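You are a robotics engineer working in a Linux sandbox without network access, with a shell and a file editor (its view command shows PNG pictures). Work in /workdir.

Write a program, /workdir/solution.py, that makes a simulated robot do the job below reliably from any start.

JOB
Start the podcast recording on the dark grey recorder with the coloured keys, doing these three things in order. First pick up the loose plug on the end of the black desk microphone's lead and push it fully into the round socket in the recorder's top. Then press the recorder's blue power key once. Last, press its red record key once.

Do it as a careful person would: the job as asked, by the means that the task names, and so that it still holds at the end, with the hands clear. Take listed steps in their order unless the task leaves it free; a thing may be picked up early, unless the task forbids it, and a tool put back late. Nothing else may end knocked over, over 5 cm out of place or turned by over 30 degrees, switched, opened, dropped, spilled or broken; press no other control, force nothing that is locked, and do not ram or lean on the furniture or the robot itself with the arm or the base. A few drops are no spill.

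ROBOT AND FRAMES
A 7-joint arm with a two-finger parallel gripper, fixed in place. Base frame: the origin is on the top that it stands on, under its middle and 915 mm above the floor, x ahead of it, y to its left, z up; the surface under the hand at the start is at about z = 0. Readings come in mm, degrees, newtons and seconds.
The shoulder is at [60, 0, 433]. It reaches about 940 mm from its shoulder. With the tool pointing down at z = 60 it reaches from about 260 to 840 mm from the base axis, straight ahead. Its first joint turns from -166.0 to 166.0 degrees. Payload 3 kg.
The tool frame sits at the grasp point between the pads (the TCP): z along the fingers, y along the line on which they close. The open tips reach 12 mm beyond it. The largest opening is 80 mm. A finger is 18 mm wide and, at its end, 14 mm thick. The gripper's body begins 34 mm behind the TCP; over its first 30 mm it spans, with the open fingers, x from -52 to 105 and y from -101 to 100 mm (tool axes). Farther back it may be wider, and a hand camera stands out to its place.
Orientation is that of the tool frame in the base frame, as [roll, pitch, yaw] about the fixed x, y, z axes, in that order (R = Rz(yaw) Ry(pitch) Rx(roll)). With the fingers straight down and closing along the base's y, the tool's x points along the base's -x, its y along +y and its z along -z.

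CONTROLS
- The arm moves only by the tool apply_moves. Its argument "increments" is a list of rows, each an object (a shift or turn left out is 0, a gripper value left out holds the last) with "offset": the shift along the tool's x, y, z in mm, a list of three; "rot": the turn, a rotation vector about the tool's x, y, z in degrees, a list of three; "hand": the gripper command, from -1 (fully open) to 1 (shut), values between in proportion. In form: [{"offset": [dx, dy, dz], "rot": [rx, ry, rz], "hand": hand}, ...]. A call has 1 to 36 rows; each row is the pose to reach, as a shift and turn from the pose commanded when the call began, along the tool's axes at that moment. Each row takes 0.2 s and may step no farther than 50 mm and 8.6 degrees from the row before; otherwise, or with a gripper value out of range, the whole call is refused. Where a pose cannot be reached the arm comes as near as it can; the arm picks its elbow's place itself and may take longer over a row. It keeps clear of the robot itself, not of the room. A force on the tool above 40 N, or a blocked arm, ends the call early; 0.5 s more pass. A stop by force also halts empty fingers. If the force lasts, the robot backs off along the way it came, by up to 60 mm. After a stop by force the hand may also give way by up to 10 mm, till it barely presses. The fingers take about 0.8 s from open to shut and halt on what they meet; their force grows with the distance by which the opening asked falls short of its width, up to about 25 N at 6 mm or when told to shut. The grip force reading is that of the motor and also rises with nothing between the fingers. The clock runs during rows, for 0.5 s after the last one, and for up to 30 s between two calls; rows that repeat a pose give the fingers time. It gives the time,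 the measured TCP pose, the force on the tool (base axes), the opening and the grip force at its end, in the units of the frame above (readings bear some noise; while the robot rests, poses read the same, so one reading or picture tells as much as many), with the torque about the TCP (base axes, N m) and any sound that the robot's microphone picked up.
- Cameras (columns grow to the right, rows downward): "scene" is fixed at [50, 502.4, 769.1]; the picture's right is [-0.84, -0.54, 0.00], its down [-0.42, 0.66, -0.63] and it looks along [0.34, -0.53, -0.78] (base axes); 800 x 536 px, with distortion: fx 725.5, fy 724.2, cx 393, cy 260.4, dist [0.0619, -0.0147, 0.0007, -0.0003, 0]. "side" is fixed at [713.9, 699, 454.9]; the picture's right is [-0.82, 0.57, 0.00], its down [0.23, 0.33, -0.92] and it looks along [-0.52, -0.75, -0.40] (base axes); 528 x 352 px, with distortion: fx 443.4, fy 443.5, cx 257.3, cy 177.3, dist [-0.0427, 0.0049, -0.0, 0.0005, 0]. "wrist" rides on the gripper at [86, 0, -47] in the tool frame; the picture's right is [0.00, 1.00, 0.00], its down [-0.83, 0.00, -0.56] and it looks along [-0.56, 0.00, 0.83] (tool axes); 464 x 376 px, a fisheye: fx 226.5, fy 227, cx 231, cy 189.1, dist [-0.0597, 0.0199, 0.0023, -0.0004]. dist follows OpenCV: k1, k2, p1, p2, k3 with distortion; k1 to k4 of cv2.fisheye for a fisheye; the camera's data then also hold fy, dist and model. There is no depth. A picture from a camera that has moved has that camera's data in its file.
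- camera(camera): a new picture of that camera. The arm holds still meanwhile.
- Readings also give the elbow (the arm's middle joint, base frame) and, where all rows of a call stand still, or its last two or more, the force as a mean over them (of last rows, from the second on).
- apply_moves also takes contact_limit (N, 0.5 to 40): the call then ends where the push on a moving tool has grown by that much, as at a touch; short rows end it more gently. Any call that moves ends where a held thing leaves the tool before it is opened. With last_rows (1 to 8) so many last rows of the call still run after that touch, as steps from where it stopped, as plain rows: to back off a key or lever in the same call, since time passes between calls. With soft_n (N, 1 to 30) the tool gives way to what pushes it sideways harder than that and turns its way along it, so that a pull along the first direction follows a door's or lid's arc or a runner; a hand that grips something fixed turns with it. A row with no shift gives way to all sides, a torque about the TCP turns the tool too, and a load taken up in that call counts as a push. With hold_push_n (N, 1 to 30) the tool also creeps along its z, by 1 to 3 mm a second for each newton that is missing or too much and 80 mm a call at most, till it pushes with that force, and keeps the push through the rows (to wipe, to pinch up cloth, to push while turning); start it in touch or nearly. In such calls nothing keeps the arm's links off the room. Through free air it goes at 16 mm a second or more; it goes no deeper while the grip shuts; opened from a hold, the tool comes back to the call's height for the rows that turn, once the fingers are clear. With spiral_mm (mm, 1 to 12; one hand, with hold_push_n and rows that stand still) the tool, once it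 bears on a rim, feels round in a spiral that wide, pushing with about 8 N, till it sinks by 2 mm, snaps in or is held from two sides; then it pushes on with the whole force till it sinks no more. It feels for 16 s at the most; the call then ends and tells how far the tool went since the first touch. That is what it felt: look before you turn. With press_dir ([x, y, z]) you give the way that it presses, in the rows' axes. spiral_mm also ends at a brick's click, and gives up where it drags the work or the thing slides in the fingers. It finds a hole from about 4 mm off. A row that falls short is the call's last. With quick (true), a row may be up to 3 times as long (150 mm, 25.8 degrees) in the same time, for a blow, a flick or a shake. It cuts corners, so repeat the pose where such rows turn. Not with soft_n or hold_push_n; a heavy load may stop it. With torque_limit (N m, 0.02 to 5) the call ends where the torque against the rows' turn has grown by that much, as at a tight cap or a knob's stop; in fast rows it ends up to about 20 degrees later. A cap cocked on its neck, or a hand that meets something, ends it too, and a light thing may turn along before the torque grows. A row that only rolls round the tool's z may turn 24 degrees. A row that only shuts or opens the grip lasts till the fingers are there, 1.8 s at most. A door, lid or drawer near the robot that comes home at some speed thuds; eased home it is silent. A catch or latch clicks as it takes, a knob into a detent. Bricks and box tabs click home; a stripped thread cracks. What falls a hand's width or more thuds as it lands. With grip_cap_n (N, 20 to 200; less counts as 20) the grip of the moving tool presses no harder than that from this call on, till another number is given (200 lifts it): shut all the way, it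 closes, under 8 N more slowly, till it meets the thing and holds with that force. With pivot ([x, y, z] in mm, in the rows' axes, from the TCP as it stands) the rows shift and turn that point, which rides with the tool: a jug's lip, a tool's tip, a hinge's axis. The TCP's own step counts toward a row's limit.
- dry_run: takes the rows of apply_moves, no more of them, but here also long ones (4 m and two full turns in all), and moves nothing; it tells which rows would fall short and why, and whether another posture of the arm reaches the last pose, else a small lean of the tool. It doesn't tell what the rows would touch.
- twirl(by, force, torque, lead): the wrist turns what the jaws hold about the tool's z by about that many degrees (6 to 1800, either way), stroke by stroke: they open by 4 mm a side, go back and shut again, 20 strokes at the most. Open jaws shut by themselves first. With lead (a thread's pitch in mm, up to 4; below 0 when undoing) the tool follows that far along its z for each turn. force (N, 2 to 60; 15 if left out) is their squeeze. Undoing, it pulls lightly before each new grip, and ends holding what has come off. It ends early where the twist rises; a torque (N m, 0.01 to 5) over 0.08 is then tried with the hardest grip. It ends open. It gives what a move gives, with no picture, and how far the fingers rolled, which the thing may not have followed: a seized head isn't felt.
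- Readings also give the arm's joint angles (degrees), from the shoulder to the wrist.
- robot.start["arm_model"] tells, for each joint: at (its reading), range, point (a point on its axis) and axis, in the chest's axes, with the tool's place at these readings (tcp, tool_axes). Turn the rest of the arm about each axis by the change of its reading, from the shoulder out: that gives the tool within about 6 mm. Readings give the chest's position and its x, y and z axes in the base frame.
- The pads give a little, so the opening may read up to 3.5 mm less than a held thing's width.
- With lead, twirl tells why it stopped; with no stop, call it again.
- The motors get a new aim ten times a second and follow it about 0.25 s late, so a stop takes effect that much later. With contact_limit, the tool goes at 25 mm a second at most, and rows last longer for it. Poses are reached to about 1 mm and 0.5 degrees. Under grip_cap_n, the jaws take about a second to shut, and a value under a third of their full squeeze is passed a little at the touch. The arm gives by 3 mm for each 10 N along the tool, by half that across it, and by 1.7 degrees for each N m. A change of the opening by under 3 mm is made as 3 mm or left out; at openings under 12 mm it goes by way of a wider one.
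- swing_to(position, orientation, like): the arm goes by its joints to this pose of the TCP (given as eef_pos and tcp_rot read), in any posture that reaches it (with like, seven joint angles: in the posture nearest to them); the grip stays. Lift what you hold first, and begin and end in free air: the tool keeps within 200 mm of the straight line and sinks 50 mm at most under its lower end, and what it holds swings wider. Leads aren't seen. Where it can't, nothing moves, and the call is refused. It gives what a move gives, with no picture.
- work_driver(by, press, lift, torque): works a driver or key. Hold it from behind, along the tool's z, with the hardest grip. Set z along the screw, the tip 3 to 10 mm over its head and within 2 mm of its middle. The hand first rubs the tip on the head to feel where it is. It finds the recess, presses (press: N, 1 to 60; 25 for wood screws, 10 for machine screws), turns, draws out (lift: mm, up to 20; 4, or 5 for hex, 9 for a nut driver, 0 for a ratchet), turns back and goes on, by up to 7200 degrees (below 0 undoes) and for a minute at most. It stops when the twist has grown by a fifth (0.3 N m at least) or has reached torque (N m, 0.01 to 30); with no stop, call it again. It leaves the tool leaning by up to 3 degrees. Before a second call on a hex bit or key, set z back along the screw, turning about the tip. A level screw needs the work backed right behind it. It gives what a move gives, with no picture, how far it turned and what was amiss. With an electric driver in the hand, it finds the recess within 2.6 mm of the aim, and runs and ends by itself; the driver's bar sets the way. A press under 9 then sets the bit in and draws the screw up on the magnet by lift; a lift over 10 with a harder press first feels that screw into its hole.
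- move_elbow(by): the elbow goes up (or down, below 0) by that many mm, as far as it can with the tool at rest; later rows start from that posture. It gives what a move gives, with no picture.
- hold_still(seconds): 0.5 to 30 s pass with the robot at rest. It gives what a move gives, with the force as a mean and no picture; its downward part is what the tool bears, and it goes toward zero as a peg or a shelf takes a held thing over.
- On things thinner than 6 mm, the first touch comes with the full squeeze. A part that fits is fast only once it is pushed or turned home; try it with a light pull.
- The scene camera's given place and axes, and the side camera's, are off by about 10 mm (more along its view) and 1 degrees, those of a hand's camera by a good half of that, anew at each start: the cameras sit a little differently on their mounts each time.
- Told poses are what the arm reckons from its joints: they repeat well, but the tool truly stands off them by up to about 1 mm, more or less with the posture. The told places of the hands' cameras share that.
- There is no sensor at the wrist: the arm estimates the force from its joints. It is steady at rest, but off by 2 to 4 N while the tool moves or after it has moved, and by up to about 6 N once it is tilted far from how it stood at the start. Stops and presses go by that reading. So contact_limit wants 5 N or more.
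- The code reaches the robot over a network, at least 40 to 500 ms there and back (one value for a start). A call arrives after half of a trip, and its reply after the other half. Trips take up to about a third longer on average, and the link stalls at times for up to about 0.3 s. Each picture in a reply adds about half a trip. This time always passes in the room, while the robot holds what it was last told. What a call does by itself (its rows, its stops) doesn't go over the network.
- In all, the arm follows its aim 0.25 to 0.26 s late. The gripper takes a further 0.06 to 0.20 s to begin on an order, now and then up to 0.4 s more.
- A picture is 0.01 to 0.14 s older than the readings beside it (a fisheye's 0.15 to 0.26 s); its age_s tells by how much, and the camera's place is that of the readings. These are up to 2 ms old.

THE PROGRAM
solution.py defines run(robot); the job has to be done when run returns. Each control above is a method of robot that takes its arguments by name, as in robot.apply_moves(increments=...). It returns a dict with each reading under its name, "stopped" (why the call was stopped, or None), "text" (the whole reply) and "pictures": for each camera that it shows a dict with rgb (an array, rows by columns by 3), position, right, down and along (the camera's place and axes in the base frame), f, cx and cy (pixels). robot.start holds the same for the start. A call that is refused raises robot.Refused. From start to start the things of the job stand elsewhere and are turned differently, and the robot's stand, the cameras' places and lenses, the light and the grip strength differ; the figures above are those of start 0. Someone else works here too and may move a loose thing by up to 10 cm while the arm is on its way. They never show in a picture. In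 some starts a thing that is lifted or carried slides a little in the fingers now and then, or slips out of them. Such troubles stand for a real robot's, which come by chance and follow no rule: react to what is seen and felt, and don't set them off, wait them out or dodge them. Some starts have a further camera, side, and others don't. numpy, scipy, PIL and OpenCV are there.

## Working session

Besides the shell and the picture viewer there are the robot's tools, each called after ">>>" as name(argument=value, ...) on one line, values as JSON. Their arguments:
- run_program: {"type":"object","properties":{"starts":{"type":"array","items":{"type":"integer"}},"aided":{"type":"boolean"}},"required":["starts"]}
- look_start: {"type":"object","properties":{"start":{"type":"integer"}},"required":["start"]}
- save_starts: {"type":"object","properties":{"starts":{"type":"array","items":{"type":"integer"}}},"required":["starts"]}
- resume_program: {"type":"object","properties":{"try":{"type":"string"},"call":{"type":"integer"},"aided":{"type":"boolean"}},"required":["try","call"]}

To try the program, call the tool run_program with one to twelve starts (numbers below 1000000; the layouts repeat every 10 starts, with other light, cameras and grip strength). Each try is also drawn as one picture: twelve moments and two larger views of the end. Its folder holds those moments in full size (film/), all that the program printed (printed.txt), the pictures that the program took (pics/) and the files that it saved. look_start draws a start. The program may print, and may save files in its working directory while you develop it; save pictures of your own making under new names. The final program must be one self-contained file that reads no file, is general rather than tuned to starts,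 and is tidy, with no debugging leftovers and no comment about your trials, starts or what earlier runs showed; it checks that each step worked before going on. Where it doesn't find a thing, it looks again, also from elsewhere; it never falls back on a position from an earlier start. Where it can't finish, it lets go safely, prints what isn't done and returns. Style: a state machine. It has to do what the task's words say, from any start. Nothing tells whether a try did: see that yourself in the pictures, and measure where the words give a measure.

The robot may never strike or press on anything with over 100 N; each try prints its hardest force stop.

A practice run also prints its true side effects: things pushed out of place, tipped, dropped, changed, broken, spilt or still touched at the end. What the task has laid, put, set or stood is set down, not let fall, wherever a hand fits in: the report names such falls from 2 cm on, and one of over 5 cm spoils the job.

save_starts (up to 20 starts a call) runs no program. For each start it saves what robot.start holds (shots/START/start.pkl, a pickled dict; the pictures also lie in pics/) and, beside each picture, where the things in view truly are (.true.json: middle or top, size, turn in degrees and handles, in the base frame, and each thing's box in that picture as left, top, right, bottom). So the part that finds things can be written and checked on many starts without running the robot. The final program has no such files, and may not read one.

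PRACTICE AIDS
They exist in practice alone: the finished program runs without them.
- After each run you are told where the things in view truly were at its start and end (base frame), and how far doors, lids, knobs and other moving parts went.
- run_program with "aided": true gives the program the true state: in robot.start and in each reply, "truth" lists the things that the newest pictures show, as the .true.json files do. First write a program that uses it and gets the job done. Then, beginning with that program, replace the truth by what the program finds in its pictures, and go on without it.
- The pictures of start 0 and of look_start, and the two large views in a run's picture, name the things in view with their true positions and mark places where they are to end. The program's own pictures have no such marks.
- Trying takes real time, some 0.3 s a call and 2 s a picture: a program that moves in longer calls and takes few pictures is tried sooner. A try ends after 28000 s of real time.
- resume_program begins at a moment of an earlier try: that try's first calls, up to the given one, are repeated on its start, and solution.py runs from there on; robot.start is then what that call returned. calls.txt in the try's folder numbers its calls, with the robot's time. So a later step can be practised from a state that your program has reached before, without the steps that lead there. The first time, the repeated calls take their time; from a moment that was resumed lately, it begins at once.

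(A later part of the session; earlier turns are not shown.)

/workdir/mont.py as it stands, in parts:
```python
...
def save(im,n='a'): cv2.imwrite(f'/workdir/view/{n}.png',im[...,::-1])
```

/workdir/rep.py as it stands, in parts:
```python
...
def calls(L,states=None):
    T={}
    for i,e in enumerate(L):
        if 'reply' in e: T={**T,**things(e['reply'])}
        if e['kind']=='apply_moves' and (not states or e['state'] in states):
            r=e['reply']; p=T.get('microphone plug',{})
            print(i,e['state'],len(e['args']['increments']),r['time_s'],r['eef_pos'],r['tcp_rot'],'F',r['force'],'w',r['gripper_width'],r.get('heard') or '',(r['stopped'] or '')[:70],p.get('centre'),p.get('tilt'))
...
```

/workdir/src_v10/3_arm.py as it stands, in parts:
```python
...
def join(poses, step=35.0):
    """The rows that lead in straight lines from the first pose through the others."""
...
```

>>> run_program(starts=[200,201,202,203,204,205,206,207,208,209,31337,777218])

```text
start 200: the program ran to its end; ended at 155 s after 80 calls; force stops 0; side effects: none; picture: runs/037_start200/film.png
truly, at the start (base frame, mm): microphone plug middle [283.0, 266.0, 25.0], turned 177.0 degrees; podcast recorder middle [467.0, 142.0, 30.0], turned -135.0 degrees; recorder power key middle [387.0, 87.0, 44.0], slid to -0.0 (shut 0.0, open 2.0); record key middle [414.0, 173.0, 44.0], slid to -0.0 (shut 0.0, open 2.0); foam windscreen middle [279.0, -3.0, 212.0], turned -135.0 degrees; shop pomade tin middle [481.0, -212.0, 491.0], turned -135.0 degrees; shop pomade tin lid middle [481.0, -212.0, 500.0], turned -135.0 degrees; lid middle [566.0, -170.0, 210.0], turned -135.0 degrees; bench disinfectant jar lid middle [467.0, -254.0, 256.0], turned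 -135.0 degrees; disinfectant refill bottle middle [601.0, -106.0, 576.0], turned -135.0 degrees; desk microphone middle [279.0, -3.0, 108.0], turned -135.0 degrees; water bottle middle [566.0, -170.0, 107.0], turned -135.0 degrees; play key middle [357.0, 117.0, 44.0], slid to -0.0 (shut 0.0, open 2.0); bench disinfectant jar middle [467.0, -254.0, 118.0], turned -135.0 degrees; stop key middle [385.0, 145.0, 44.0], slid to -0.0 (shut 0.0, open 2.0); erase key middle [443.0, 144.0, 44.0], slid to -0.0 (shut 0.0, open 2.0)
truly, at the end (base frame, mm): microphone plug middle [569.0, 166.0, 70.0], turned -141.0 degrees; podcast recorder middle [467.0, 142.0, 30.0], turned -135.0 degrees; recorder power key middle [387.0, 87.0, 44.0], slid to -0.0 (shut 0.0, open 2.0); record key middle [414.0, 173.0, 44.0], slid to -0.0 (shut 0.0, open 2.0); radio fader middle [455.0, 217.0, 51.0], slid to 0.0 (shut 0.0, open 70.0); erase key middle [443.0, 144.0, 44.0], slid to -0.0 (shut 0.0, open 2.0); stop key middle [385.0, 145.0, 44.0], slid to -0.0 (shut 0.0, open 2.0); desk microphone cord middle [440.0, 67.0, 59.0]; play key middle [357.0, 117.0, 44.0], slid to -0.0 (shut 0.0, open 2.0); desk fader middle [486.0, 249.0, 51.0], slid to 0.0 (shut 0.0, open 70.0); foam windscreen middle [279.0, -3.0, 212.0], turned -135.0 degrees; desk microphone middle [279.0, -3.0, 108.0], turned -135.0 degrees; lid middle [566.0, -170.0, 210.0], turned -135.0 degrees; podcast recorder cord middle [643.0, -31.0, 20.0]; water bottle middle [566.0, -170.0, 107.0], turned -135.0 degrees; tool cabinet top drawer middle [273.0, 144.0, -150.0], slid to 0.0 (shut 0.0, open 430.0)
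truly, parts that move: recorder power key slides from 0 (shut) to 2 (open) mm: -0 at the start, -0 to -0 on the way, -0 at the end; record key slides from 0 (shut) to 2 (open) mm: -0 at the start, -0 to -0 on the way, -0 at the end; play key slides from 0 (shut) to 2 (open) mm: -0 at the start, -0 to -0 on the way, -0 at the end; stop key slides from 0 (shut) to 2 (open) mm: -0 at the start, -0 to -0 on the way, -0 at the end; erase key slides from 0 (shut) to 2 (open) mm: -0 at the start, -0 to -0 on the way, -0 at the end; radio fader slides from 0 (shut) to 70 (open) mm: 0 at the start, 0 to 0 on the way, 0 at the end; desk fader slides from 0 (shut) to 70 (open) mm: 0 at the start, 0 to 0 on the way, 0 at the end; tool cabinet top drawer slides from 0 (shut) to 430 (open) mm: 0 at the start, 0 to 0 on the way, 0 at the end
The microphone is plugged in, and the power key and the record key have each been pressed once.

start 201: the program ran to its end; ended at 165 s after 82 calls; force stops 0; side effects: none; picture: runs/037_start201/film.png
truly, at the start (base frame, mm): microphone plug middle [254.0, 250.0, 26.0], turned -165.0 degrees; podcast recorder middle [502.0, 106.0, 30.0], turned -135.0 degrees; recorder power key middle [422.0, 52.0, 44.0], slid to -0.0 (shut 0.0, open 2.0); record key middle [449.0, 138.0, 44.0], slid to -0.0 (shut 0.0, open 2.0); radio fader middle [490.0, 182.0, 51.0], slid to 0.0 (shut 0.0, open 70.0); desk fader middle [522.0, 214.0, 51.0], slid to 0.0 (shut 0.0, open 70.0); foam windscreen middle [315.0, -39.0, 212.0], turned -135.0 degrees; stop key middle [421.0, 110.0, 44.0], slid to -0.0 (shut 0.0, open 2.0); erase key middle [479.0, 108.0, 44.0], slid to -0.0 (shut 0.0, open 2.0); play key middle [392.0,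 81.0, 44.0], slid to -0.0 (shut 0.0, open 2.0); desk microphone cord middle [315.0, 75.0, 23.0]; desk microphone middle [315.0, -39.0, 108.0], turned -135.0 degrees
truly, at the end (base frame, mm): microphone plug middle [605.0, 131.0, 70.0], turned -157.0 degrees; podcast recorder middle [502.0, 106.0, 30.0], turned -135.0 degrees; recorder power key middle [422.0, 52.0, 44.0], slid to -0.0 (shut 0.0, open 2.0); record key middle [449.0, 138.0, 44.0], slid to -0.0 (shut 0.0, open 2.0); radio fader middle [490.0, 182.0, 51.0], slid to 0.0 (shut 0.0, open 70.0); erase key middle [479.0, 108.0, 44.0], slid to -0.0 (shut 0.0, open 2.0); stop key middle [421.0, 110.0, 44.0], slid to -0.0 (shut 0.0, open 2.0); desk microphone cord middle [461.0, 36.0, 60.0]; play key middle [392.0, 81.0, 44.0], slid to -0.0 (shut 0.0, open 2.0); desk fader middle [522.0, 214.0, 51.0], slid to 0.0 (shut 0.0, open 70.0); foam windscreen middle [315.0, -39.0, 212.0], turned -135.0 degrees; desk microphone middle [315.0, -39.0, 108.0], turned -135.0 degrees; lid middle [601.0, -205.0, 210.0], turned -135.0 degrees; podcast recorder cord middle [679.0, -66.0, 20.0]; water bottle middle [601.0, -205.0, 107.0], turned -135.0 degrees; tool cabinet top drawer middle [308.0, 109.0, -150.0], slid to 0.0 (shut 0.0, open 430.0)
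truly, parts that move: recorder power key slides from 0 (shut) to 2 (open) mm: -0 at the start, -0 to -0 on the way, -0 at the end; record key slides from 0 (shut) to 2 (open) mm: -0 at the start, -0 to -0 on the way, -0 at the end; radio fader slides from 0 (shut) to 70 (open) mm: 0 at the start, 0 to 0 on the way, 0 at the end; desk fader slides from 0 (shut) to 70 (open) mm: 0 at the start, 0 to 0 on the way, 0 at the end; stop key slides from 0 (shut) to 2 (open) mm: -0 at the start, -0 to -0 on the way, -0 at the end; erase key slides from 0 (shut) to 2 (open) mm: -0 at the start, -0 to -0 on the way, -0 at the end; play key slides from 0 (shut) to 2 (open) mm: -0 at the start, -0 to -0 on the way, -0 at the end; tool cabinet top drawer slides from 0 (shut) to 430 (open) mm: 0 at the start, 0 to 0 on the way, 0 at the end
The microphone is plugged in, and the power key and the record key have each been pressed once.

start 202: the program ran to its end; ended at 183 s after 82 calls; force stops 0; side effects: none; picture: runs/037_start202/film.png
truly, at the start (base frame, mm): microphone plug middle [252.0, 213.0, 25.0], turned 45.0 degrees; podcast recorder middle [467.0, 141.0, 30.0], turned -135.0 degrees; recorder power key middle [387.0, 87.0, 44.0], slid to -0.0 (shut 0.0, open 2.0); record key middle [414.0, 173.0, 44.0], slid to -0.0 (shut 0.0, open 2.0); disinfectant refill bottle middle [601.0, -106.0, 576.0], turned -135.0 degrees; foam windscreen middle [279.0, -4.0, 212.0], turned -135.0 degrees; lid middle [566.0, -170.0, 210.0], turned -135.0 degrees; shop pomade tin middle [481.0, -212.0, 491.0], turned -135.0 degrees; mirror light switch middle [825.0, -4.0, 285.0], turned to 8.0 degrees (shut -8.0, open 8.0); shop pomade tin lid middle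 [481.0, -212.0, 500.0], turned -135.0 degrees; erase key middle [443.0, 144.0, 44.0], slid to -0.0 (shut 0.0, open 2.0); radio fader middle [455.0, 217.0, 51.0], slid to 0.0 (shut 0.0, open 70.0); stop key middle [385.0, 145.0, 44.0], slid to -0.0 (shut 0.0, open 2.0); desk fader middle [486.0, 249.0, 51.0], slid to 0.0 (shut 0.0, open 70.0); play key middle [357.0, 117.0, 44.0], slid to -0.0 (shut 0.0, open 2.0); desk microphone cord middle [350.0, 87.0, 45.0]
truly, at the end (base frame, mm): microphone plug middle [568.0, 167.0, 71.0], turned -70.0 degrees; podcast recorder middle [467.0, 141.0, 30.0], turned -135.0 degrees; recorder power key middle [387.0, 87.0, 44.0], slid to -0.0 (shut 0.0, open 2.0); record key middle [414.0, 173.0, 44.0], slid to -0.0 (shut 0.0, open 2.0); radio fader middle [455.0, 217.0, 51.0], slid to 0.0 (shut 0.0, open 70.0); erase key middle [443.0, 144.0, 44.0], slid to -0.0 (shut 0.0, open 2.0); stop key middle [385.0, 145.0, 44.0], slid to -0.0 (shut 0.0, open 2.0); play key middle [357.0, 117.0, 44.0], slid to -0.0 (shut 0.0, open 2.0); desk fader middle [487.0, 249.0, 51.0], slid to 0.0 (shut 0.0, open 70.0); foam windscreen middle [279.0, -4.0, 212.0], turned -135.0 degrees; desk microphone cord middle [485.0, 30.0, 40.0]; desk microphone middle [279.0, -4.0, 108.0], turned -135.0 degrees; lid middle [566.0, -170.0, 210.0], turned -135.0 degrees; podcast recorder cord middle [643.0, -31.0, 20.0]; water bottle middle [566.0, -170.0, 107.0], turned -135.0 degrees; tool cabinet top drawer middle [273.0, 144.0, -150.0], slid to 0.0 (shut 0.0, open 430.0)
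truly, parts that move: recorder power key slides from 0 (shut) to 2 (open) mm: -0 at the start, -0 to -0 on the way, -0 at the end; record key slides from 0 (shut) to 2 (open) mm: -0 at the start, -0 to -0 on the way, -0 at the end; mirror light switch turns from -8 (shut) to 8 (open) degrees: 8 at the start, 8 to 8 on the way, 8 at the end; erase key slides from 0 (shut) to 2 (open) mm: -0 at the start, -0 to -0 on the way, -0 at the end; radio fader slides from 0 (shut) to 70 (open) mm: 0 at the start, 0 to 0 on the way, 0 at the end; stop key slides from 0 (shut) to 2 (open) mm: -0 at the start, -0 to -0 on the way, -0 at the end; desk fader slides from 0 (shut) to 70 (open) mm: 0 at the start, 0 to 0 on the way, 0 at the end; play key slides from 0 (shut) to 2 (open) mm: -0 at the start, -0 to -0 on the way, -0 at the end
The microphone is plugged in, and the power key and the record key have each been pressed once.

start 203: the program ran to its end; ended at 143 s after 79 calls; force stops 0; side effects: none; picture: runs/037_start203/film.png
truly, at the start (base frame, mm): microphone plug middle [56.0, 642.0, 27.0], turned 174.0 degrees; podcast recorder middle [280.0, 530.0, 30.0], turned -90.0 degrees; recorder power key middle [262.0, 435.0, 44.0], slid to -0.0 (shut 0.0, open 2.0); record key middle [220.0, 515.0, 44.0], slid to -0.0 (shut 0.0, open 2.0); foam windscreen middle [250.0, 295.0, 212.0], turned -90.0 degrees; desk microphone cord middle [207.0, 476.0, 46.0]; play key middle [220.0, 435.0, 44.0], slid to -0.0 (shut 0.0, open 2.0); stop key middle [220.0, 475.0, 44.0], slid to -0.0 (shut 0.0, open 2.0); desk microphone middle [250.0, 295.0, 108.0], turned -90.0 degrees; radio fader middle [218.0, 575.0, 51.0], slid to 0.0 (shut 0.0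, open 70.0); erase key middle [262.0, 515.0, 44.0], slid to -0.0 (shut 0.0, open 2.0); desk fader middle [218.0, 620.0, 51.0], slid to 0.0 (shut 0.0, open 70.0)
truly, at the end (base frame, mm): microphone plug middle [335.0, 620.0, 70.0], turned 166.0 degrees; podcast recorder middle [280.0, 530.0, 30.0], turned -90.0 degrees; recorder power key middle [262.0, 435.0, 44.0], slid to -0.0 (shut 0.0, open 2.0); record key middle [220.0, 515.0, 44.0], slid to -0.0 (shut 0.0, open 2.0); radio fader middle [218.0, 575.0, 51.0], slid to 0.0 (shut 0.0, open 70.0); erase key middle [262.0, 515.0, 44.0], slid to -0.0 (shut 0.0, open 2.0); stop key middle [220.0, 475.0, 44.0], slid to -0.0 (shut 0.0, open 2.0); play key middle [220.0, 435.0, 44.0], slid to -0.0 (shut 0.0, open 2.0); desk fader middle [218.0, 620.0, 51.0], slid to 0.0 (shut 0.0, open 70.0); foam windscreen middle [250.0, 295.0, 212.0], turned -90.0 degrees; desk microphone cord middle [385.0, 458.0, 73.0]; desk microphone middle [250.0, 295.0, 108.0], turned -90.0 degrees; lid middle [570.0, 380.0, 210.0], turned -90.0 degrees; podcast recorder cord middle [527.0, 533.0, 20.0]; water bottle middle [570.0, 380.0, 107.0], turned -90.0 degrees; tool cabinet top drawer middle [141.0, 395.0, -150.0], slid to 0.0 (shut 0.0, open 430.0)
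truly, parts that move: recorder power key slides from 0 (shut) to 2 (open) mm: -0 at the start, -0 to -0 on the way, -0 at the end; record key slides from 0 (shut) to 2 (open) mm: -0 at the start, -0 to -0 on the way, -0 at the end; play key slides from 0 (shut) to 2 (open) mm: -0 at the start, -0 to -0 on the way, -0 at the end; stop key slides from 0 (shut) to 2 (open) mm: -0 at the start, -0 to -0 on the way, -0 at the end; radio fader slides from 0 (shut) to 70 (open) mm: 0 at the start, 0 to 0 on the way, 0 at the end; erase key slides from 0 (shut) to 2 (open) mm: -0 at the start, -0 to -0 on the way, -0 at the end; desk fader slides from 0 (shut) to 70 (open) mm: 0 at the start, 0 to 0 on the way, 0 at the end; tool cabinet top drawer slides from 0 (shut) to 430 (open) mm: 0 at the start, 0 to 0 on the way, 0 at the end
The microphone is plugged in, and the power key and the record key have each been pressed once.

start 204: the program ran to its end; ended at 145 s after 82 calls; force stops 0; side effects: none; picture: runs/037_start204/film.png
truly, at the start (base frame, mm): microphone plug middle [288.0, 227.0, 25.0], turned 50.0 degrees; podcast recorder middle [502.0, 106.0, 30.0], turned -135.0 degrees; recorder power key middle [422.0, 52.0, 44.0], slid to -0.0 (shut 0.0, open 2.0); record key middle [449.0, 138.0, 44.0], slid to -0.0 (shut 0.0, open 2.0); desk fader middle [522.0, 214.0, 51.0], slid to 0.0 (shut 0.0, open 70.0); radio fader middle [490.0, 182.0, 51.0], slid to 0.0 (shut 0.0, open 70.0); erase key middle [479.0, 108.0, 44.0], slid to -0.0 (shut 0.0, open 2.0); stop key middle [421.0, 110.0, 44.0], slid to -0.0 (shut 0.0, open 2.0); play key middle [392.0, 81.0, 44.0], slid to -0.0 (shut 0.0, open 2.0); desk microphone cord middle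 [371.0, 76.0, 44.0]; foam windscreen middle [315.0, -39.0, 212.0], turned -135.0 degrees; desk microphone middle [315.0, -39.0, 108.0], turned -135.0 degrees
truly, at the end (base frame, mm): microphone plug middle [604.0, 131.0, 70.0], turned -56.0 degrees; podcast recorder middle [502.0, 106.0, 30.0], turned -135.0 degrees; recorder power key middle [422.0, 52.0, 44.0], slid to -0.0 (shut 0.0, open 2.0); record key middle [449.0, 138.0, 44.0], slid to -0.0 (shut 0.0, open 2.0); radio fader middle [490.0, 182.0, 51.0], slid to 0.0 (shut 0.0, open 70.0); erase key middle [479.0, 108.0, 44.0], slid to -0.0 (shut 0.0, open 2.0); stop key middle [421.0, 110.0, 44.0], slid to -0.0 (shut 0.0, open 2.0); play key middle [392.0, 81.0, 44.0], slid to -0.0 (shut 0.0, open 2.0); desk microphone cord middle [478.0, 30.0, 56.0]; desk fader middle [522.0, 214.0, 51.0], slid to 0.0 (shut 0.0, open 70.0); foam windscreen middle [315.0, -39.0, 212.0], turned -135.0 degrees; desk microphone middle [315.0, -39.0, 108.0], turned -135.0 degrees; lid middle [601.0, -205.0, 210.0], turned -135.0 degrees; podcast recorder cord middle [679.0, -67.0, 20.0]; water bottle middle [601.0, -205.0, 107.0], turned -135.0 degrees; tool cabinet top drawer middle [308.0, 109.0, -150.0], slid to 0.0 (shut 0.0, open 430.0)
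truly, parts that move: recorder power key slides from 0 (shut) to 2 (open) mm: -0 at the start, -0 to -0 on the way, -0 at the end; record key slides from 0 (shut) to 2 (open) mm: -0 at the start, -0 to -0 on the way, -0 at the end; desk fader slides from 0 (shut) to 70 (open) mm: 0 at the start, 0 to 0 on the way, 0 at the end; radio fader slides from 0 (shut) to 70 (open) mm: 0 at the start, 0 to 0 on the way, 0 at the end; erase key slides from 0 (shut) to 2 (open) mm: -0 at the start, -0 to -0 on the way, -0 at the end; stop key slides from 0 (shut) to 2 (open) mm: -0 at the start, -0 to -0 on the way, -0 at the end; play key slides from 0 (shut) to 2 (open) mm: -0 at the start, -0 to -0 on the way, -0 at the end; tool cabinet top drawer slides from 0 (shut) to 430 (open) mm: 0 at the start, 0 to 0 on the way, 0 at the end
The microphone is plugged in, and the power key and the record key have each been pressed once.

start 205: the program ran to its end; ended at 188 s after 84 calls; force stops 0; side effects: none; picture: runs/037_start205/film.png
truly, at the start (base frame, mm): microphone plug middle [297.0, 409.0, 25.0], turned 39.0 degrees; podcast recorder middle [643.0, 247.0, 30.0], turned -135.0 degrees; recorder power key middle [564.0, 193.0, 44.0], slid to -0.0 (shut 0.0, open 2.0); record key middle [590.0, 279.0, 44.0], slid to -0.0 (shut 0.0, open 2.0)
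truly, at the end (base frame, mm): microphone plug middle [746.0, 272.0, 70.0], turned -27.0 degrees; podcast recorder middle [643.0, 248.0, 30.0], turned -135.0 degrees; recorder power key middle [564.0, 193.0, 44.0], slid to -0.0 (shut 0.0, open 2.0); record key middle [590.0, 279.0, 44.0], slid to -0.0 (shut 0.0, open 2.0); radio fader middle [631.0, 323.0, 51.0], slid to 0.0 (shut 0.0, open 70.0); erase key middle [620.0, 250.0, 44.0], slid to -0.0 (shut 0.0, open 2.0); stop key middle [562.0, 251.0, 44.0], slid to -0.0 (shut 0.0, open 2.0); desk microphone cord middle [588.0, 187.0, 60.0]; play key middle [534.0, 223.0, 44.0], slid to -0.0 (shut 0.0, open 2.0); desk fader middle [663.0, 355.0, 51.0], slid to 0.0 (shut 0.0, open 70.0); foam windscreen middle [456.0, 103.0, 212.0], turned -135.0 degrees; desk microphone middle [456.0, 103.0, 108.0], turned -135.0 degrees; lid middle [742.0, -64.0, 210.0], turned -135.0 degrees; podcast recorder cord middle [820.0, 75.0, 20.0]; water bottle middle [742.0, -64.0, 107.0], turned -135.0 degrees; tool cabinet top drawer middle [450.0, 250.0, -150.0], slid to 0.0 (shut 0.0, open 430.0)
truly, parts that move: recorder power key slides from 0 (shut) to 2 (open) mm: -0 at the start, -0 to -0 on the way, -0 at the end; record key slides from 0 (shut) to 2 (open) mm: -0 at the start, -0 to -0 on the way, -0 at the end; radio fader slides from 0 (shut) to 70 (open) mm: 0 at the start, 0 to 0 on the way, 0 at the end; desk fader slides from 0 (shut) to 70 (open) mm: 0 at the start, 0 to 0 on the way, 0 at the end; stop key slides from 0 (shut) to 2 (open) mm: -0 at the start, -0 to -0 on the way, -0 at the end; erase key slides from 0 (shut) to 2 (open) mm: -0 at the start, -0 to -0 on the way, -0 at the end; play key slides from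 0 (shut) to 2 (open) mm: -0 at the start, -0 to -0 on the way, -0 at the end; tool cabinet top drawer slides from 0 (shut) to 430 (open) mm: 0 at the start, 0 to 0 on the way, 0 at the end
The microphone is plugged in, and the power key and the record key have each been pressed once.

start 206: the program ran to its end; ended at 158 s after 84 calls; force stops 0; side effects: none; picture: runs/037_start206/film.png
truly, at the start (base frame, mm): microphone plug middle [336.0, 211.0, 25.0], turned 69.0 degrees; podcast recorder middle [431.0, 35.0, 30.0], turned -135.0 degrees; recorder power key middle [351.0, -19.0, 44.0], slid to -0.0 (shut 0.0, open 2.0); record key middle [378.0, 67.0, 44.0], slid to -0.0 (shut 0.0, open 2.0); foam windscreen middle [244.0, -110.0, 212.0], turned -135.0 degrees; bench disinfectant jar lid middle [431.0, -361.0, 256.0], turned -135.0 degrees; lid middle [530.0, -276.0, 210.0], turned -135.0 degrees; desk microphone middle [244.0, -110.0, 108.0], turned -135.0 degrees; disinfectant refill bottle middle [566.0, -212.0, 576.0], turned -135.0 degrees; bench disinfectant jar middle [431.0, -361.0, 118.0], turned -135.0 degrees; green spray bottle trigger middle [72.0, -321.0, 190.0], turned to -0.0 degrees (shut 0.0, open 20.0); water bottle middle [530.0, -276.0, 107.0], turned -135.0 degrees; glass middle [294.0, -308.0, 46.0], turned -135.0 degrees; desk microphone cord middle [341.0, 17.0, 52.0]; styling gel jar pump middle [328.0, -462.0, 162.0], slid to -0.0 (shut 0.0, open 14.0); play key middle [322.0, 11.0, 44.0], slid to -0.0 (shut 0.0, open 2.0)
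truly, at the end (base frame, mm): microphone plug middle [534.0, 60.0, 70.0], turned 14.0 degrees; podcast recorder middle [431.0, 36.0, 30.0], turned -135.0 degrees; recorder power key middle [351.0, -19.0, 44.0], slid to -0.0 (shut 0.0, open 2.0); record key middle [378.0, 67.0, 44.0], slid to -0.0 (shut 0.0, open 2.0); radio fader middle [419.0, 111.0, 51.0], slid to 0.0 (shut 0.0, open 70.0); erase key middle [408.0, 38.0, 44.0], slid to -0.0 (shut 0.0, open 2.0); stop key middle [350.0, 39.0, 44.0], slid to -0.0 (shut 0.0, open 2.0); play key middle [322.0, 11.0, 44.0], slid to -0.0 (shut 0.0, open 2.0); desk fader middle [451.0, 143.0, 51.0], slid to 0.0 (shut 0.0, open 70.0); desk microphone cord middle [442.0, -66.0, 70.0]; foam windscreen middle [244.0, -110.0, 212.0], turned -135.0 degrees; desk microphone middle [244.0, -110.0, 108.0], turned -135.0 degrees; lid middle [530.0, -276.0, 210.0], turned -135.0 degrees; podcast recorder cord middle [608.0, -137.0, 20.0]; water bottle middle [530.0, -276.0, 107.0], turned -135.0 degrees; bench disinfectant jar lid middle [431.0, -361.0, 256.0], turned -135.0 degrees
truly, parts that move: recorder power key slides from 0 (shut) to 2 (open) mm: -0 at the start, -0 to -0 on the way, -0 at the end; record key slides from 0 (shut) to 2 (open) mm: -0 at the start, -0 to -0 on the way, -0 at the end; green spray bottle trigger turns from 0 (shut) to 20 (open) degrees: -0 at the start, -0 to -0 on the way, -0 at the end; styling gel jar pump slides from 0 (shut) to 14 (open) mm: -0 at the start, -0 to -0 on the way, -0 at the end; play key slides from 0 (shut) to 2 (open) mm: -0 at the start, -0 to -0 on the way, -0 at the end; radio fader slides from 0 (shut) to 70 (open) mm: 0 at the start, 0 to 0 on the way, 0 at the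 end; desk fader slides from 0 (shut) to 70 (open) mm: 0 at the start, 0 to 0 on the way, 0 at the end; stop key slides from 0 (shut) to 2 (open) mm: -0 at the start, -0 to -0 on the way, -0 at the end
The microphone is plugged in, and the power key and the record key have each been pressed once.

start 207: the program ran to its end; ended at 164 s after 83 calls; force stops 0; side effects: none; picture: runs/037_start207/film.png
truly, at the start (base frame, mm): microphone plug middle [240.0, 165.0, 25.0], turned -167.0 degrees; podcast recorder middle [431.0, 35.0, 30.0], turned -135.0 degrees; recorder power key middle [351.0, -19.0, 44.0], slid to -0.0 (shut 0.0, open 2.0); record key middle [378.0, 67.0, 44.0], slid to -0.0 (shut 0.0, open 2.0); desk fader middle [451.0, 143.0, 51.0], slid to 0.0 (shut 0.0, open 70.0); radio fader middle [419.0, 111.0, 51.0], slid to 0.0 (shut 0.0, open 70.0); erase key middle [408.0, 38.0, 44.0], slid to -0.0 (shut 0.0, open 2.0); stop key middle [350.0, 39.0, 44.0], slid to -0.0 (shut 0.0, open 2.0); play key middle [322.0, 11.0, 44.0], slid to -0.0 (shut 0.0, open 2.0)
truly, at the end (base frame, mm): microphone plug middle [534.0, 60.0, 70.0], turned -136.0 degrees; podcast recorder middle [431.0, 35.0, 30.0], turned -135.0 degrees; recorder power key middle [351.0, -19.0, 44.0], slid to -0.0 (shut 0.0, open 2.0); record key middle [378.0, 67.0, 44.0], slid to -0.0 (shut 0.0, open 2.0); radio fader middle [419.0, 111.0, 51.0], slid to 0.0 (shut 0.0, open 70.0); erase key middle [408.0, 38.0, 44.0], slid to -0.0 (shut 0.0, open 2.0); stop key middle [350.0, 39.0, 44.0], slid to -0.0 (shut 0.0, open 2.0); desk microphone cord middle [404.0, -39.0, 60.0]; play key middle [322.0, 11.0, 44.0], slid to -0.0 (shut 0.0, open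 2.0); desk fader middle [451.0, 143.0, 51.0], slid to 0.0 (shut 0.0, open 70.0); foam windscreen middle [244.0, -110.0, 212.0], turned -135.0 degrees; desk microphone middle [244.0, -110.0, 108.0], turned -135.0 degrees; lid middle [530.0, -276.0, 210.0], turned -135.0 degrees; podcast recorder cord middle [608.0, -137.0, 20.0]; water bottle middle [530.0, -276.0, 107.0], turned -135.0 degrees; tool cabinet top drawer middle [237.0, 38.0, -150.0], slid to 0.0 (shut 0.0, open 430.0)
truly, parts that move: recorder power key slides from 0 (shut) to 2 (open) mm: -0 at the start, -0 to 0.1 on the way, -0 at the end; record key slides from 0 (shut) to 2 (open) mm: -0 at the start, -0 to -0 on the way, -0 at the end; desk fader slides from 0 (shut) to 70 (open) mm: 0 at the start, 0 to 0 on the way, 0 at the end; radio fader slides from 0 (shut) to 70 (open) mm: 0 at the start, 0 to 0 on the way, 0 at the end; erase key slides from 0 (shut) to 2 (open) mm: -0 at the start, -0 to -0 on the way, -0 at the end; stop key slides from 0 (shut) to 2 (open) mm: -0 at the start, -0 to -0 on the way, -0 at the end; play key slides from 0 (shut) to 2 (open) mm: -0 at the start, -0 to -0 on the way, -0 at the end; tool cabinet top drawer slides from 0 (shut) to 430 (open) mm: 0 at the start, 0 to 0 on the way, 0 at the end
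The microphone is plugged in, and the power key and the record key have each been pressed once.

start 208: the program ran to its end; ended at 172 s after 80 calls; force stops 0; side effects: none; picture: runs/037_start208/film.png
truly, at the start (base frame, mm): microphone plug middle [64.0, 460.0, 25.0], turned -1.0 degrees; podcast recorder middle [230.0, 330.0, 30.0], turned -90.0 degrees; recorder power key middle [212.0, 235.0, 44.0], slid to -0.0 (shut 0.0, open 2.0); record key middle [170.0, 315.0, 44.0], slid to -0.0 (shut 0.0, open 2.0); lid middle [520.0, 180.0, 210.0], turned -90.0 degrees; foam windscreen middle [200.0, 95.0, 212.0], turned -90.0 degrees; bench disinfectant jar lid middle [510.0, 50.0, 256.0], turned -90.0 degrees; water bottle middle [520.0, 180.0, 107.0], turned -90.0 degrees; desk microphone middle [200.0, 95.0, 108.0], turned -90.0 degrees; erase key middle [212.0, 315.0, 44.0], slid to -0.0 (shut 0.0, open 2.0); podcast recorder plug middle [588.0, 350.0, 130.0], turned -90.0 degrees; bench disinfectant jar middle [510.0, 50.0, 118.0], turned -90.0 degrees; desk microphone cord middle [182.0, 278.0, 46.0]; play key middle [170.0, 235.0, 44.0], slid to -0.0 (shut 0.0, open 2.0); stop key middle [170.0, 275.0, 44.0], slid to -0.0 (shut 0.0, open 2.0); podcast recorder cord middle [477.0, 333.0, 20.0]
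truly, at the end (base frame, mm): microphone plug middle [285.0, 420.0, 70.0], turned -24.0 degrees; podcast recorder middle [230.0, 330.0, 30.0], turned -90.0 degrees; recorder power key middle [212.0, 235.0, 44.0], slid to -0.0 (shut 0.0, open 2.0); record key middle [170.0, 315.0, 44.0], slid to -0.0 (shut 0.0, open 2.0); radio fader middle [168.0, 375.0, 51.0], slid to 0.0 (shut 0.0, open 70.0); erase key middle [212.0, 315.0, 44.0], slid to -0.0 (shut 0.0, open 2.0); stop key middle [170.0, 275.0, 44.0], slid to -0.0 (shut 0.0, open 2.0); play key middle [170.0, 235.0, 44.0], slid to -0.0 (shut 0.0, open 2.0); desk fader middle [168.0, 420.0, 51.0], slid to 0.0 (shut 0.0, open 70.0); foam windscreen middle [200.0, 95.0, 212.0], turned -90.0 degrees; desk microphone cord middle [327.0, 268.0, 40.0]; desk microphone middle [200.0, 95.0, 108.0], turned -90.0 degrees; lid middle [520.0, 180.0, 210.0], turned -90.0 degrees; podcast recorder cord middle [477.0, 333.0, 19.0]; water bottle middle [520.0, 180.0, 107.0], turned -90.0 degrees; tool cabinet top drawer middle [91.0, 195.0, -150.0], slid to 0.0 (shut 0.0, open 430.0)
truly, parts that move: recorder power key slides from 0 (shut) to 2 (open) mm: -0 at the start, -0 to -0 on the way, -0 at the end; record key slides from 0 (shut) to 2 (open) mm: -0 at the start, -0 to -0 on the way, -0 at the end; erase key slides from 0 (shut) to 2 (open) mm: -0 at the start, -0 to -0 on the way, -0 at the end; play key slides from 0 (shut) to 2 (open) mm: -0 at the start, -0 to -0 on the way, -0 at the end; stop key slides from 0 (shut) to 2 (open) mm: -0 at the start, -0 to -0 on the way, -0 at the end; radio fader slides from 0 (shut) to 70 (open) mm: 0 at the start, 0 to 0 on the way, 0 at the end; desk fader slides from 0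 (shut) to 70 (open) mm: 0 at the start, 0 to 0 on the way, 0 at the end; tool cabinet top drawer slides from 0 (shut) to 430 (open) mm: 0 at the start, 0 to 0 on the way, 0 at the end
The microphone is plugged in, and the power key and the record key have each been pressed once.

start 209: the program ran to its end; ended at 142 s after 74 calls; force stops 0; side effects: none; picture: runs/037_start209/film.png
truly, at the start (base frame, mm): microphone plug middle [476.0, 99.0, 68.0], turned -166.0 degrees; podcast recorder middle [431.0, 35.0, 30.0], turned -135.0 degrees; recorder power key middle [351.0, -19.0, 44.0], slid to -0.0 (shut 0.0, open 2.0); record key middle [378.0, 67.0, 44.0], slid to -0.0 (shut 0.0, open 2.0); foam windscreen middle [244.0, -110.0, 212.0], turned -135.0 degrees; desk microphone middle [244.0, -110.0, 108.0], turned -135.0 degrees; bench disinfectant jar lid middle [431.0, -361.0, 256.0], turned -135.0 degrees; lid middle [530.0, -276.0, 210.0], turned -135.0 degrees; green spray bottle trigger middle [72.0, -321.0, 190.0], turned to -0.0 degrees (shut 0.0, open 20.0); desk microphone cord middle [406.0, -64.0, 55.0]; glass middle [293.0, -308.0, 46.0], turned -135.0 degrees; neck brush middle [159.0, -336.0, 65.0], turned -135.0 degrees; bench disinfectant jar middle [431.0, -361.0, 118.0], turned -135.0 degrees; play key middle [322.0, 11.0, 44.0], slid to -0.0 (shut 0.0, open 2.0); styling gel jar pump middle [328.0, -462.0, 162.0], slid to -0.0 (shut 0.0, open 14.0); stop key middle [350.0, 39.0, 44.0], slid to -0.0 (shut 0.0, open 2.0)
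truly, at the end (base frame, mm): microphone plug middle [534.0, 60.0, 70.0], turned -127.0 degrees; podcast recorder middle [431.0, 35.0, 30.0], turned -135.0 degrees; recorder power key middle [351.0, -19.0, 44.0], slid to -0.0 (shut 0.0, open 2.0); record key middle [378.0, 67.0, 44.0], slid to -0.0 (shut 0.0, open 2.0); radio fader middle [419.0, 111.0, 51.0], slid to 0.0 (shut 0.0, open 70.0); erase key middle [408.0, 38.0, 44.0], slid to -0.0 (shut 0.0, open 2.0); stop key middle [350.0, 39.0, 44.0], slid to -0.0 (shut 0.0, open 2.0); play key middle [322.0, 11.0, 44.0], slid to -0.0 (shut 0.0, open 2.0); desk fader middle [451.0, 143.0, 51.0], slid to 0.0 (shut 0.0, open 70.0); foam windscreen middle [244.0, -110.0, 212.0], turned -135.0 degrees; desk microphone cord middle [440.0, -92.0, 44.0]; desk microphone middle [244.0, -110.0, 108.0], turned -135.0 degrees; lid middle [530.0, -276.0, 210.0], turned -135.0 degrees; podcast recorder cord middle [608.0, -137.0, 20.0]; water bottle middle [530.0, -276.0, 107.0], turned -135.0 degrees; podcast recorder plug middle [699.0, -204.0, 130.0], turned -135.0 degrees
truly, parts that move: recorder power key slides from 0 (shut) to 2 (open) mm: -0 at the start, -0 to -0 on the way, -0 at the end; record key slides from 0 (shut) to 2 (open) mm: -0 at the start, -0 to -0 on the way, -0 at the end; green spray bottle trigger turns from 0 (shut) to 20 (open) degrees: -0 at the start, -0 to -0 on the way, -0 at the end; play key slides from 0 (shut) to 2 (open) mm: -0 at the start, -0 to -0 on the way, -0 at the end; styling gel jar pump slides from 0 (shut) to 14 (open) mm: -0 at the start, -0 to -0 on the way, -0 at the end; stop key slides from 0 (shut) to 2 (open) mm: -0 at the start, -0 to -0 on the way, -0 at the end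; radio fader slides from 0 (shut) to 70 (open) mm: 0 at the start, 0 to 0 on the way, 0 at the end; desk fader slides from 0 (shut) to 70 (open) mm: 0 at the start, 0 to 0 on the way, 0 at the end
The microphone is plugged in, and the power key and the record key have each been pressed once.

start 31337: the program ran to its end; ended at 161 s after 82 calls; force stops 0; side effects: none; picture: runs/037_start31337/film.png
truly, at the start (base frame, mm): microphone plug middle [240.0, 165.0, 25.0], turned -167.0 degrees; podcast recorder middle [431.0, 35.0, 30.0], turned -135.0 degrees; recorder power key middle [351.0, -19.0, 44.0], slid to -0.0 (shut 0.0, open 2.0); record key middle [378.0, 67.0, 44.0], slid to -0.0 (shut 0.0, open 2.0); desk fader middle [451.0, 143.0, 51.0], slid to 0.0 (shut 0.0, open 70.0); radio fader middle [419.0, 111.0, 51.0], slid to 0.0 (shut 0.0, open 70.0); erase key middle [408.0, 38.0, 44.0], slid to -0.0 (shut 0.0, open 2.0); stop key middle [350.0, 39.0, 44.0], slid to -0.0 (shut 0.0, open 2.0); play key middle [322.0, 11.0, 44.0], slid to -0.0 (shut 0.0, open 2.0); foam windscreen middle [244.0, -110.0, 212.0], turned -135.0 degrees; desk microphone cord middle [277.0, -6.0, 23.0]
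truly, at the end (base frame, mm): microphone plug middle [535.0, 61.0, 70.0], turned -136.0 degrees; podcast recorder middle [431.0, 35.0, 30.0], turned -135.0 degrees; recorder power key middle [351.0, -19.0, 44.0], slid to -0.0 (shut 0.0, open 2.0); record key middle [378.0, 67.0, 44.0], slid to -0.0 (shut 0.0, open 2.0); radio fader middle [419.0, 111.0, 51.0], slid to 0.0 (shut 0.0, open 70.0); erase key middle [408.0, 38.0, 44.0], slid to -0.0 (shut 0.0, open 2.0); stop key middle [350.0, 39.0, 44.0], slid to -0.0 (shut 0.0, open 2.0); desk microphone cord middle [404.0, -39.0, 60.0]; play key middle [322.0, 11.0, 44.0], slid to -0.0 (shut 0.0, open 2.0); desk fader middle [451.0, 143.0, 51.0], slid to 0.0 (shut 0.0, open 70.0); foam windscreen middle [244.0, -110.0, 212.0], turned -135.0 degrees; desk microphone middle [244.0, -110.0, 108.0], turned -135.0 degrees; lid middle [530.0, -276.0, 210.0], turned -135.0 degrees; podcast recorder cord middle [608.0, -137.0, 20.0]; water bottle middle [530.0, -276.0, 107.0], turned -135.0 degrees; podcast recorder plug middle [699.0, -204.0, 130.0], turned -135.0 degrees
truly, parts that move: recorder power key slides from 0 (shut) to 2 (open) mm: -0 at the start, -0 to -0 on the way, -0 at the end; record key slides from 0 (shut) to 2 (open) mm: -0 at the start, -0 to -0 on the way, -0 at the end; desk fader slides from 0 (shut) to 70 (open) mm: 0 at the start, 0 to 0 on the way, 0 at the end; radio fader slides from 0 (shut) to 70 (open) mm: 0 at the start, 0 to 0 on the way, 0 at the end; erase key slides from 0 (shut) to 2 (open) mm: -0 at the start, -0 to -0 on the way, -0 at the end; stop key slides from 0 (shut) to 2 (open) mm: -0 at the start, -0 to -0 on the way, -0 at the end; play key slides from 0 (shut) to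 2 (open) mm: -0 at the start, -0 to -0 on the way, -0 at the end; mirror light switch turns from -8 (shut) to 8 (open) degrees: 8 at the start, 8 to 8 on the way, 8 at the end
The microphone is plugged in, and the power key and the record key have each been pressed once.

start 777218: the program ran to its end; ended at 158 s after 81 calls; force stops 0; side effects: none; picture: runs/037_start777218/film.png
truly, at the start (base frame, mm): microphone plug middle [64.0, 460.0, 25.0], turned -1.0 degrees; podcast recorder middle [230.0, 330.0, 30.0], turned -90.0 degrees; recorder power key middle [212.0, 235.0, 44.0], slid to -0.0 (shut 0.0, open 2.0); record key middle [170.0, 315.0, 44.0], slid to -0.0 (shut 0.0, open 2.0); desk fader middle [168.0, 420.0, 51.0], slid to 0.0 (shut 0.0, open 70.0); radio fader middle [168.0, 375.0, 51.0], slid to 0.0 (shut 0.0, open 70.0); erase key middle [212.0, 315.0, 44.0], slid to -0.0 (shut 0.0, open 2.0); desk microphone cord middle [182.0, 278.0, 46.0]; stop key middle [170.0, 275.0, 44.0], slid to -0.0 (shut 0.0, open 2.0); foam windscreen middle [200.0, 95.0, 212.0], turned -90.0 degrees; mirror light switch middle [586.0, 480.0, 285.0], turned to 8.0 degrees (shut -8.0, open 8.0); play key middle [170.0, 235.0, 44.0], slid to -0.0 (shut 0.0, open 2.0); disinfectant refill bottle middle [500.0, 250.0, 576.0], turned -90.0 degrees; lid middle [520.0, 180.0, 210.0], turned -90.0 degrees; podcast recorder plug middle [588.0, 350.0, 130.0], turned -90.0 degrees; podcast recorder cord middle [477.0, 333.0, 20.0]
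truly, at the end (base frame, mm): microphone plug middle [285.0, 420.0, 70.0], turned -16.0 degrees; podcast recorder middle [230.0, 330.0, 30.0], turned -90.0 degrees; recorder power key middle [212.0, 235.0, 44.0], slid to -0.0 (shut 0.0, open 2.0); record key middle [170.0, 315.0, 44.0], slid to -0.0 (shut 0.0, open 2.0); radio fader middle [168.0, 375.0, 51.0], slid to 0.0 (shut 0.0, open 70.0); erase key middle [212.0, 315.0, 44.0], slid to -0.0 (shut 0.0, open 2.0); stop key middle [170.0, 275.0, 44.0], slid to -0.0 (shut 0.0, open 2.0); play key middle [170.0, 235.0, 44.0], slid to -0.0 (shut 0.0, open 2.0); desk fader middle [168.0, 420.0, 51.0], slid to 0.0 (shut 0.0, open 70.0); foam windscreen middle [200.0, 95.0, 212.0], turned -90.0 degrees; desk microphone cord middle [331.0, 267.0, 39.0]; desk microphone middle [200.0, 95.0, 108.0], turned -90.0 degrees; lid middle [520.0, 180.0, 210.0], turned -90.0 degrees; podcast recorder cord middle [477.0, 333.0, 20.0]; water bottle middle [520.0, 180.0, 107.0], turned -90.0 degrees; tool cabinet top drawer middle [91.0, 195.0, -150.0], slid to 0.0 (shut 0.0, open 430.0)
truly, parts that move: recorder power key slides from 0 (shut) to 2 (open) mm: -0 at the start, -0 to -0 on the way, -0 at the end; record key slides from 0 (shut) to 2 (open) mm: -0 at the start, -0 to -0 on the way, -0 at the end; desk fader slides from 0 (shut) to 70 (open) mm: 0 at the start, 0 to 0 on the way, 0 at the end; radio fader slides from 0 (shut) to 70 (open) mm: 0 at the start, 0 to 0 on the way, 0 at the end; erase key slides from 0 (shut) to 2 (open) mm: -0 at the start, -0 to -0 on the way, -0 at the end; stop key slides from 0 (shut) to 2 (open) mm: -0 at the start, -0 to -0 on the way, -0 at the end; mirror light switch turns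 from -8 (shut) to 8 (open) degrees: 8 at the start, 8 to 8 on the way, 8 at the end; play key slides from 0 (shut) to 2 (open) mm: -0 at the start, -0 to -0 on the way, -0 at the end
The microphone is plugged in, and the power key and the record key have each been pressed once.
```

```bash
cd /workdir && ls runs/037_start202 runs/037_start202/film; head -c 1500 runs/037_start202/calls.txt; echo; for d in runs/037_start*; do echo -n "$d: "; grep -o -i -E "snap|click|thud|pop" $d/calls.txt | tr '\n' ' '; echo; done; md5sum solution.py solution_v10.py
```

```text
runs/037_start202:
calls.txt
film
film.png
pics
printed.txt
solution.py

runs/037_start202/film:
00_0s.png
01_8s.png
02_22s.png
03_54s.png
04_66s.png
05_86s.png
06_98s.png
07_120s.png
08_128s.png
09_146s.png
10_170s.png
11_183s.png
1 2.3 s apply_moves
2 4.0 s swing_to
3 4.4 s camera
4 7.2 s swing_to
5 7.6 s camera
6 8.3 s camera
7 9.0 s camera
8 12.8 s swing_to
9 13.2 s camera
10 15.5 s swing_to
11 15.9 s camera
12 20.8 s swing_to
13 21.2 s camera
14 22.0 s camera
15 22.7 s camera
16 47.9 s swing_to
17 49.5 s apply_moves
18 50.0 s camera
19 51.8 s apply_moves
20 53.6 s swing_to
21 55.3 s apply_moves
22 55.8 s camera
23 57.8 s apply_moves
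24 61.1 s swing_to
25 62.9 s apply_moves
26 63.3 s camera
27 66.2 s camera
28 66.9 s camera
29 69.8 s apply_moves
30 73.1 s swing_to
31 74.8 s apply_moves
32 75.4 s camera
33 77.4 s apply_moves
34 79.7 s apply_moves
35 81.7 s apply_moves
36 83.6 s apply_moves
37 85.5 s apply_moves
38 87.9 s apply_moves
39 88.3 s camera
40 91.4 s apply_moves
41 94.7 s apply_moves
42 98.3 s apply_moves
43 99.9 s apply_moves
44 100.3 s camera
45 102.7 s apply_moves
46 104.6 s apply_moves
47 109.2 s apply_moves
48 113.7 s apply_moves
49 116.7 s apply_moves
50 120.4 s apply_moves
51 122.2 s apply_moves
52 127.1 s swing_to
53 127.5 s camera
54 128.2 s camera
55 128.8 s camera
56 131.2 s apply_moves
57 133.1 s swing_to
58 133.6 s camera
59 136.3 s apply_moves
60 137.9 s apply_moves
61 145.8 s apply_moves
62 147.3 s apply_moves
63 149.3 s apply_moves
64 150.9 s swing_to
65 153.0 s apply_moves
66 153.5 s camera
67 154.2 s camera
68 154.9 s camera
69 157.5 s apply_moves
70 159.0 s swing_to
71 159.4 s camera
72 162.2 s apply_moves
73 170.1 s apply_moves
74 171.7 s apply_moves
75 173.6 s apply_move
runs/037_start200: 
runs/037_start201: 
runs/037_start202: 
runs/037_start203: 
runs/037_start204: 
runs/037_start205: 
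runs/037_start206: 
runs/037_start207: 
runs/037_start208: 
runs/037_start209: 
runs/037_start31337: 
runs/037_start777218: 
908da182d5951b942bbb82255781b720  solution.py
908da182d5951b942bbb82255781b720  solution_v10.py
```

View /workdir/runs/037_start202/film.png

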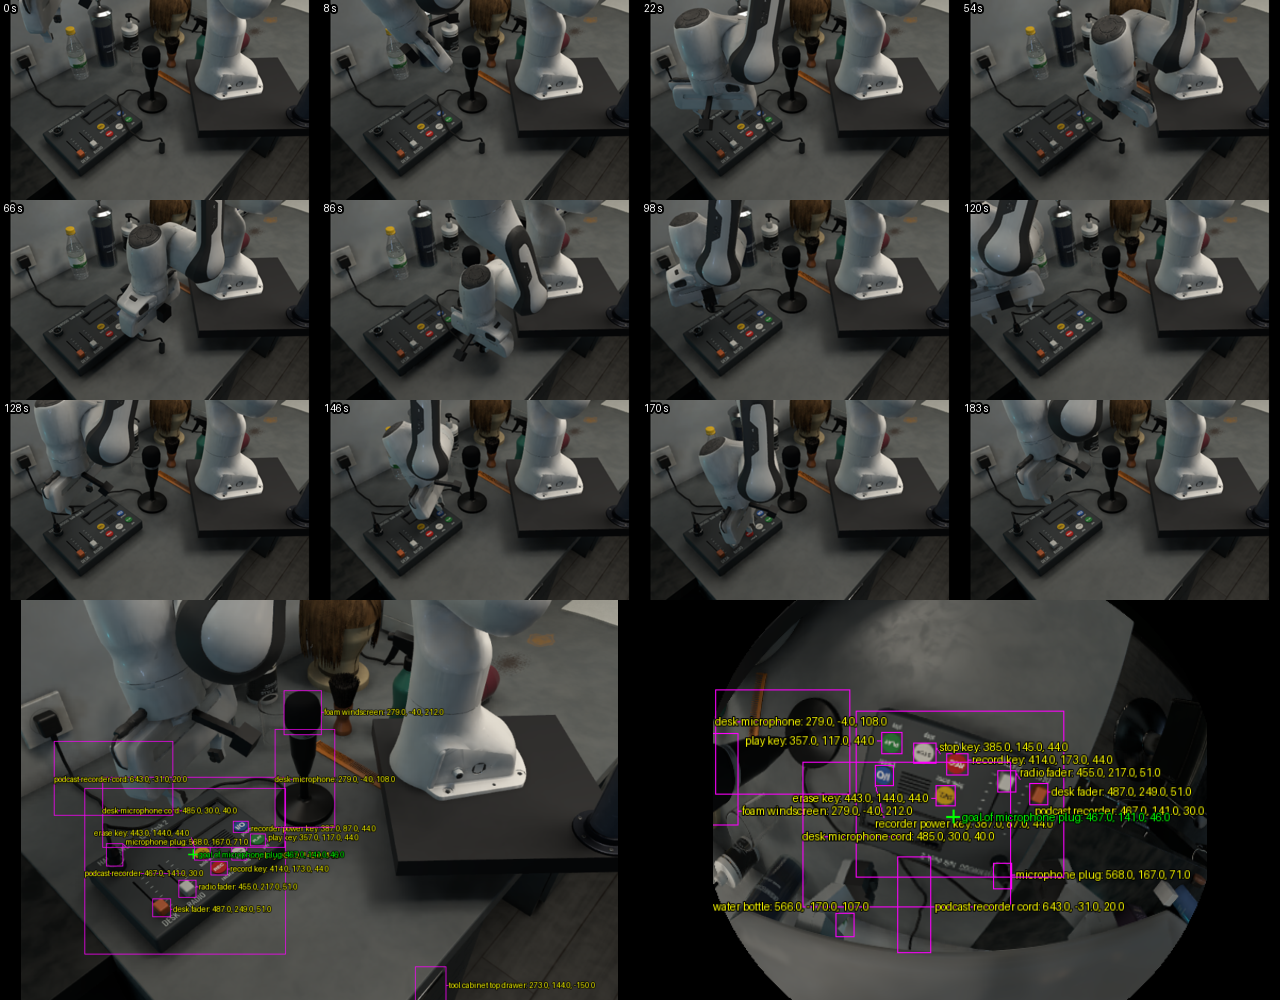

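```bash
cd /workdir && python3 - <<'E'
import glob,re,os
from PIL import Image, ImageDraw
ds=sorted(glob.glob('runs/037_start*'))
tiles=[]
for d in ds:
    L=[l.split() for l in open(d+'/calls.txt')]
    t=[float(l[1]) for l in L]; dur=[t[0]]+[b-a for a,b in zip(t,t[1:])]
    s=''.join('c' if l[3]=='camera' else 'S' if l[3]=='swing_to' else ('P' if x>6.5 else 'm') for l,x in zip(L,dur))
    print(d[9:],len(L),s[14:])
    f=sorted(glob.glob(d+'/pics/*wrist*.png'))[-1]
    im=Image.open(f).convert('RGB'); ImageDraw.Draw(im).text((5,5),d[9:],fill=(255,255,0)); tiles.append(im.resize((420,340)))
M=Image.new('RGB',(420*4,340*3))
for i,im in enumerate(tiles): M.paste(im,(420*(i%4),340*(i//4)))
M.save('view/end37.png')
E
```

```text
start200 80 cSmcmSmcmSmcccmSmcmmmmmmcmmmcmmPmmmmScccmScmPmmSmcccmScmPmmSmcccSc
start201 82 cSmcmSmcmSmcccmSmcmmmmmmcmmmmcmmPmmmmScccmScmmPmmSmcccmScmPmmSmcccSc
start202 82 cSmcmSmcmSmcccmSmcmmmmmmcmmmmcmmmmmmmScccmScmmPmmSmcccmScmPmmSmcccSc
start203 79 ccScSmcmSmcccmSmcmmmmmmcmmmcmmmmmmmScccmScmPmmSmcccmScmPmmSmcccSc
start204 82 ccSmcmSmcmSmcccmSmcmmmmmmcmmmmcmmmmmmmScccmScmPmmSmcccmScmPmmSmcccSc
start205 84 cSmcmSmcmSmcccmSmcmmmmmmcmmmmcmcmmmmmmmScccmScmPmmSmcccmScmmPmmSmcccSc
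start206 84 cSmcmSmcmSmcccmSmcmmmmmmcmmmcmcmmmmmmmmScccmScmPmmSmcccmScmmPmmSmcccSc
start207 83 cSmcmSmcmSmcccmSmcmmmmmmmcmmmcmmPmmmmScccmmSmcmPmmSmcccmScmPmmSmcccSc
start208 80 cSmcmSmcmSmcccmSmcmmmmmmcmmmcmmmmmmmScccmScmPmmSmcccmScmPmmSmcccSc
start209 74 cScScScccScmmmmmmcmmmcmmmmmmmmScccmScmPmmSmcccmScmPmmSmcccSc
start31337 82 cSmcmSmcmSmcccmSmcmmmmmmcmmmcmmPmmmmScccmmSmcmPmmSmcccmScmPmmSmcccSc
start777218 81 cSmcmSmcmSmcccmSmcmmmmmmcmmmcmmPmmmmScccmScmmPmmSmcccmScmPmmSmcccSc
```

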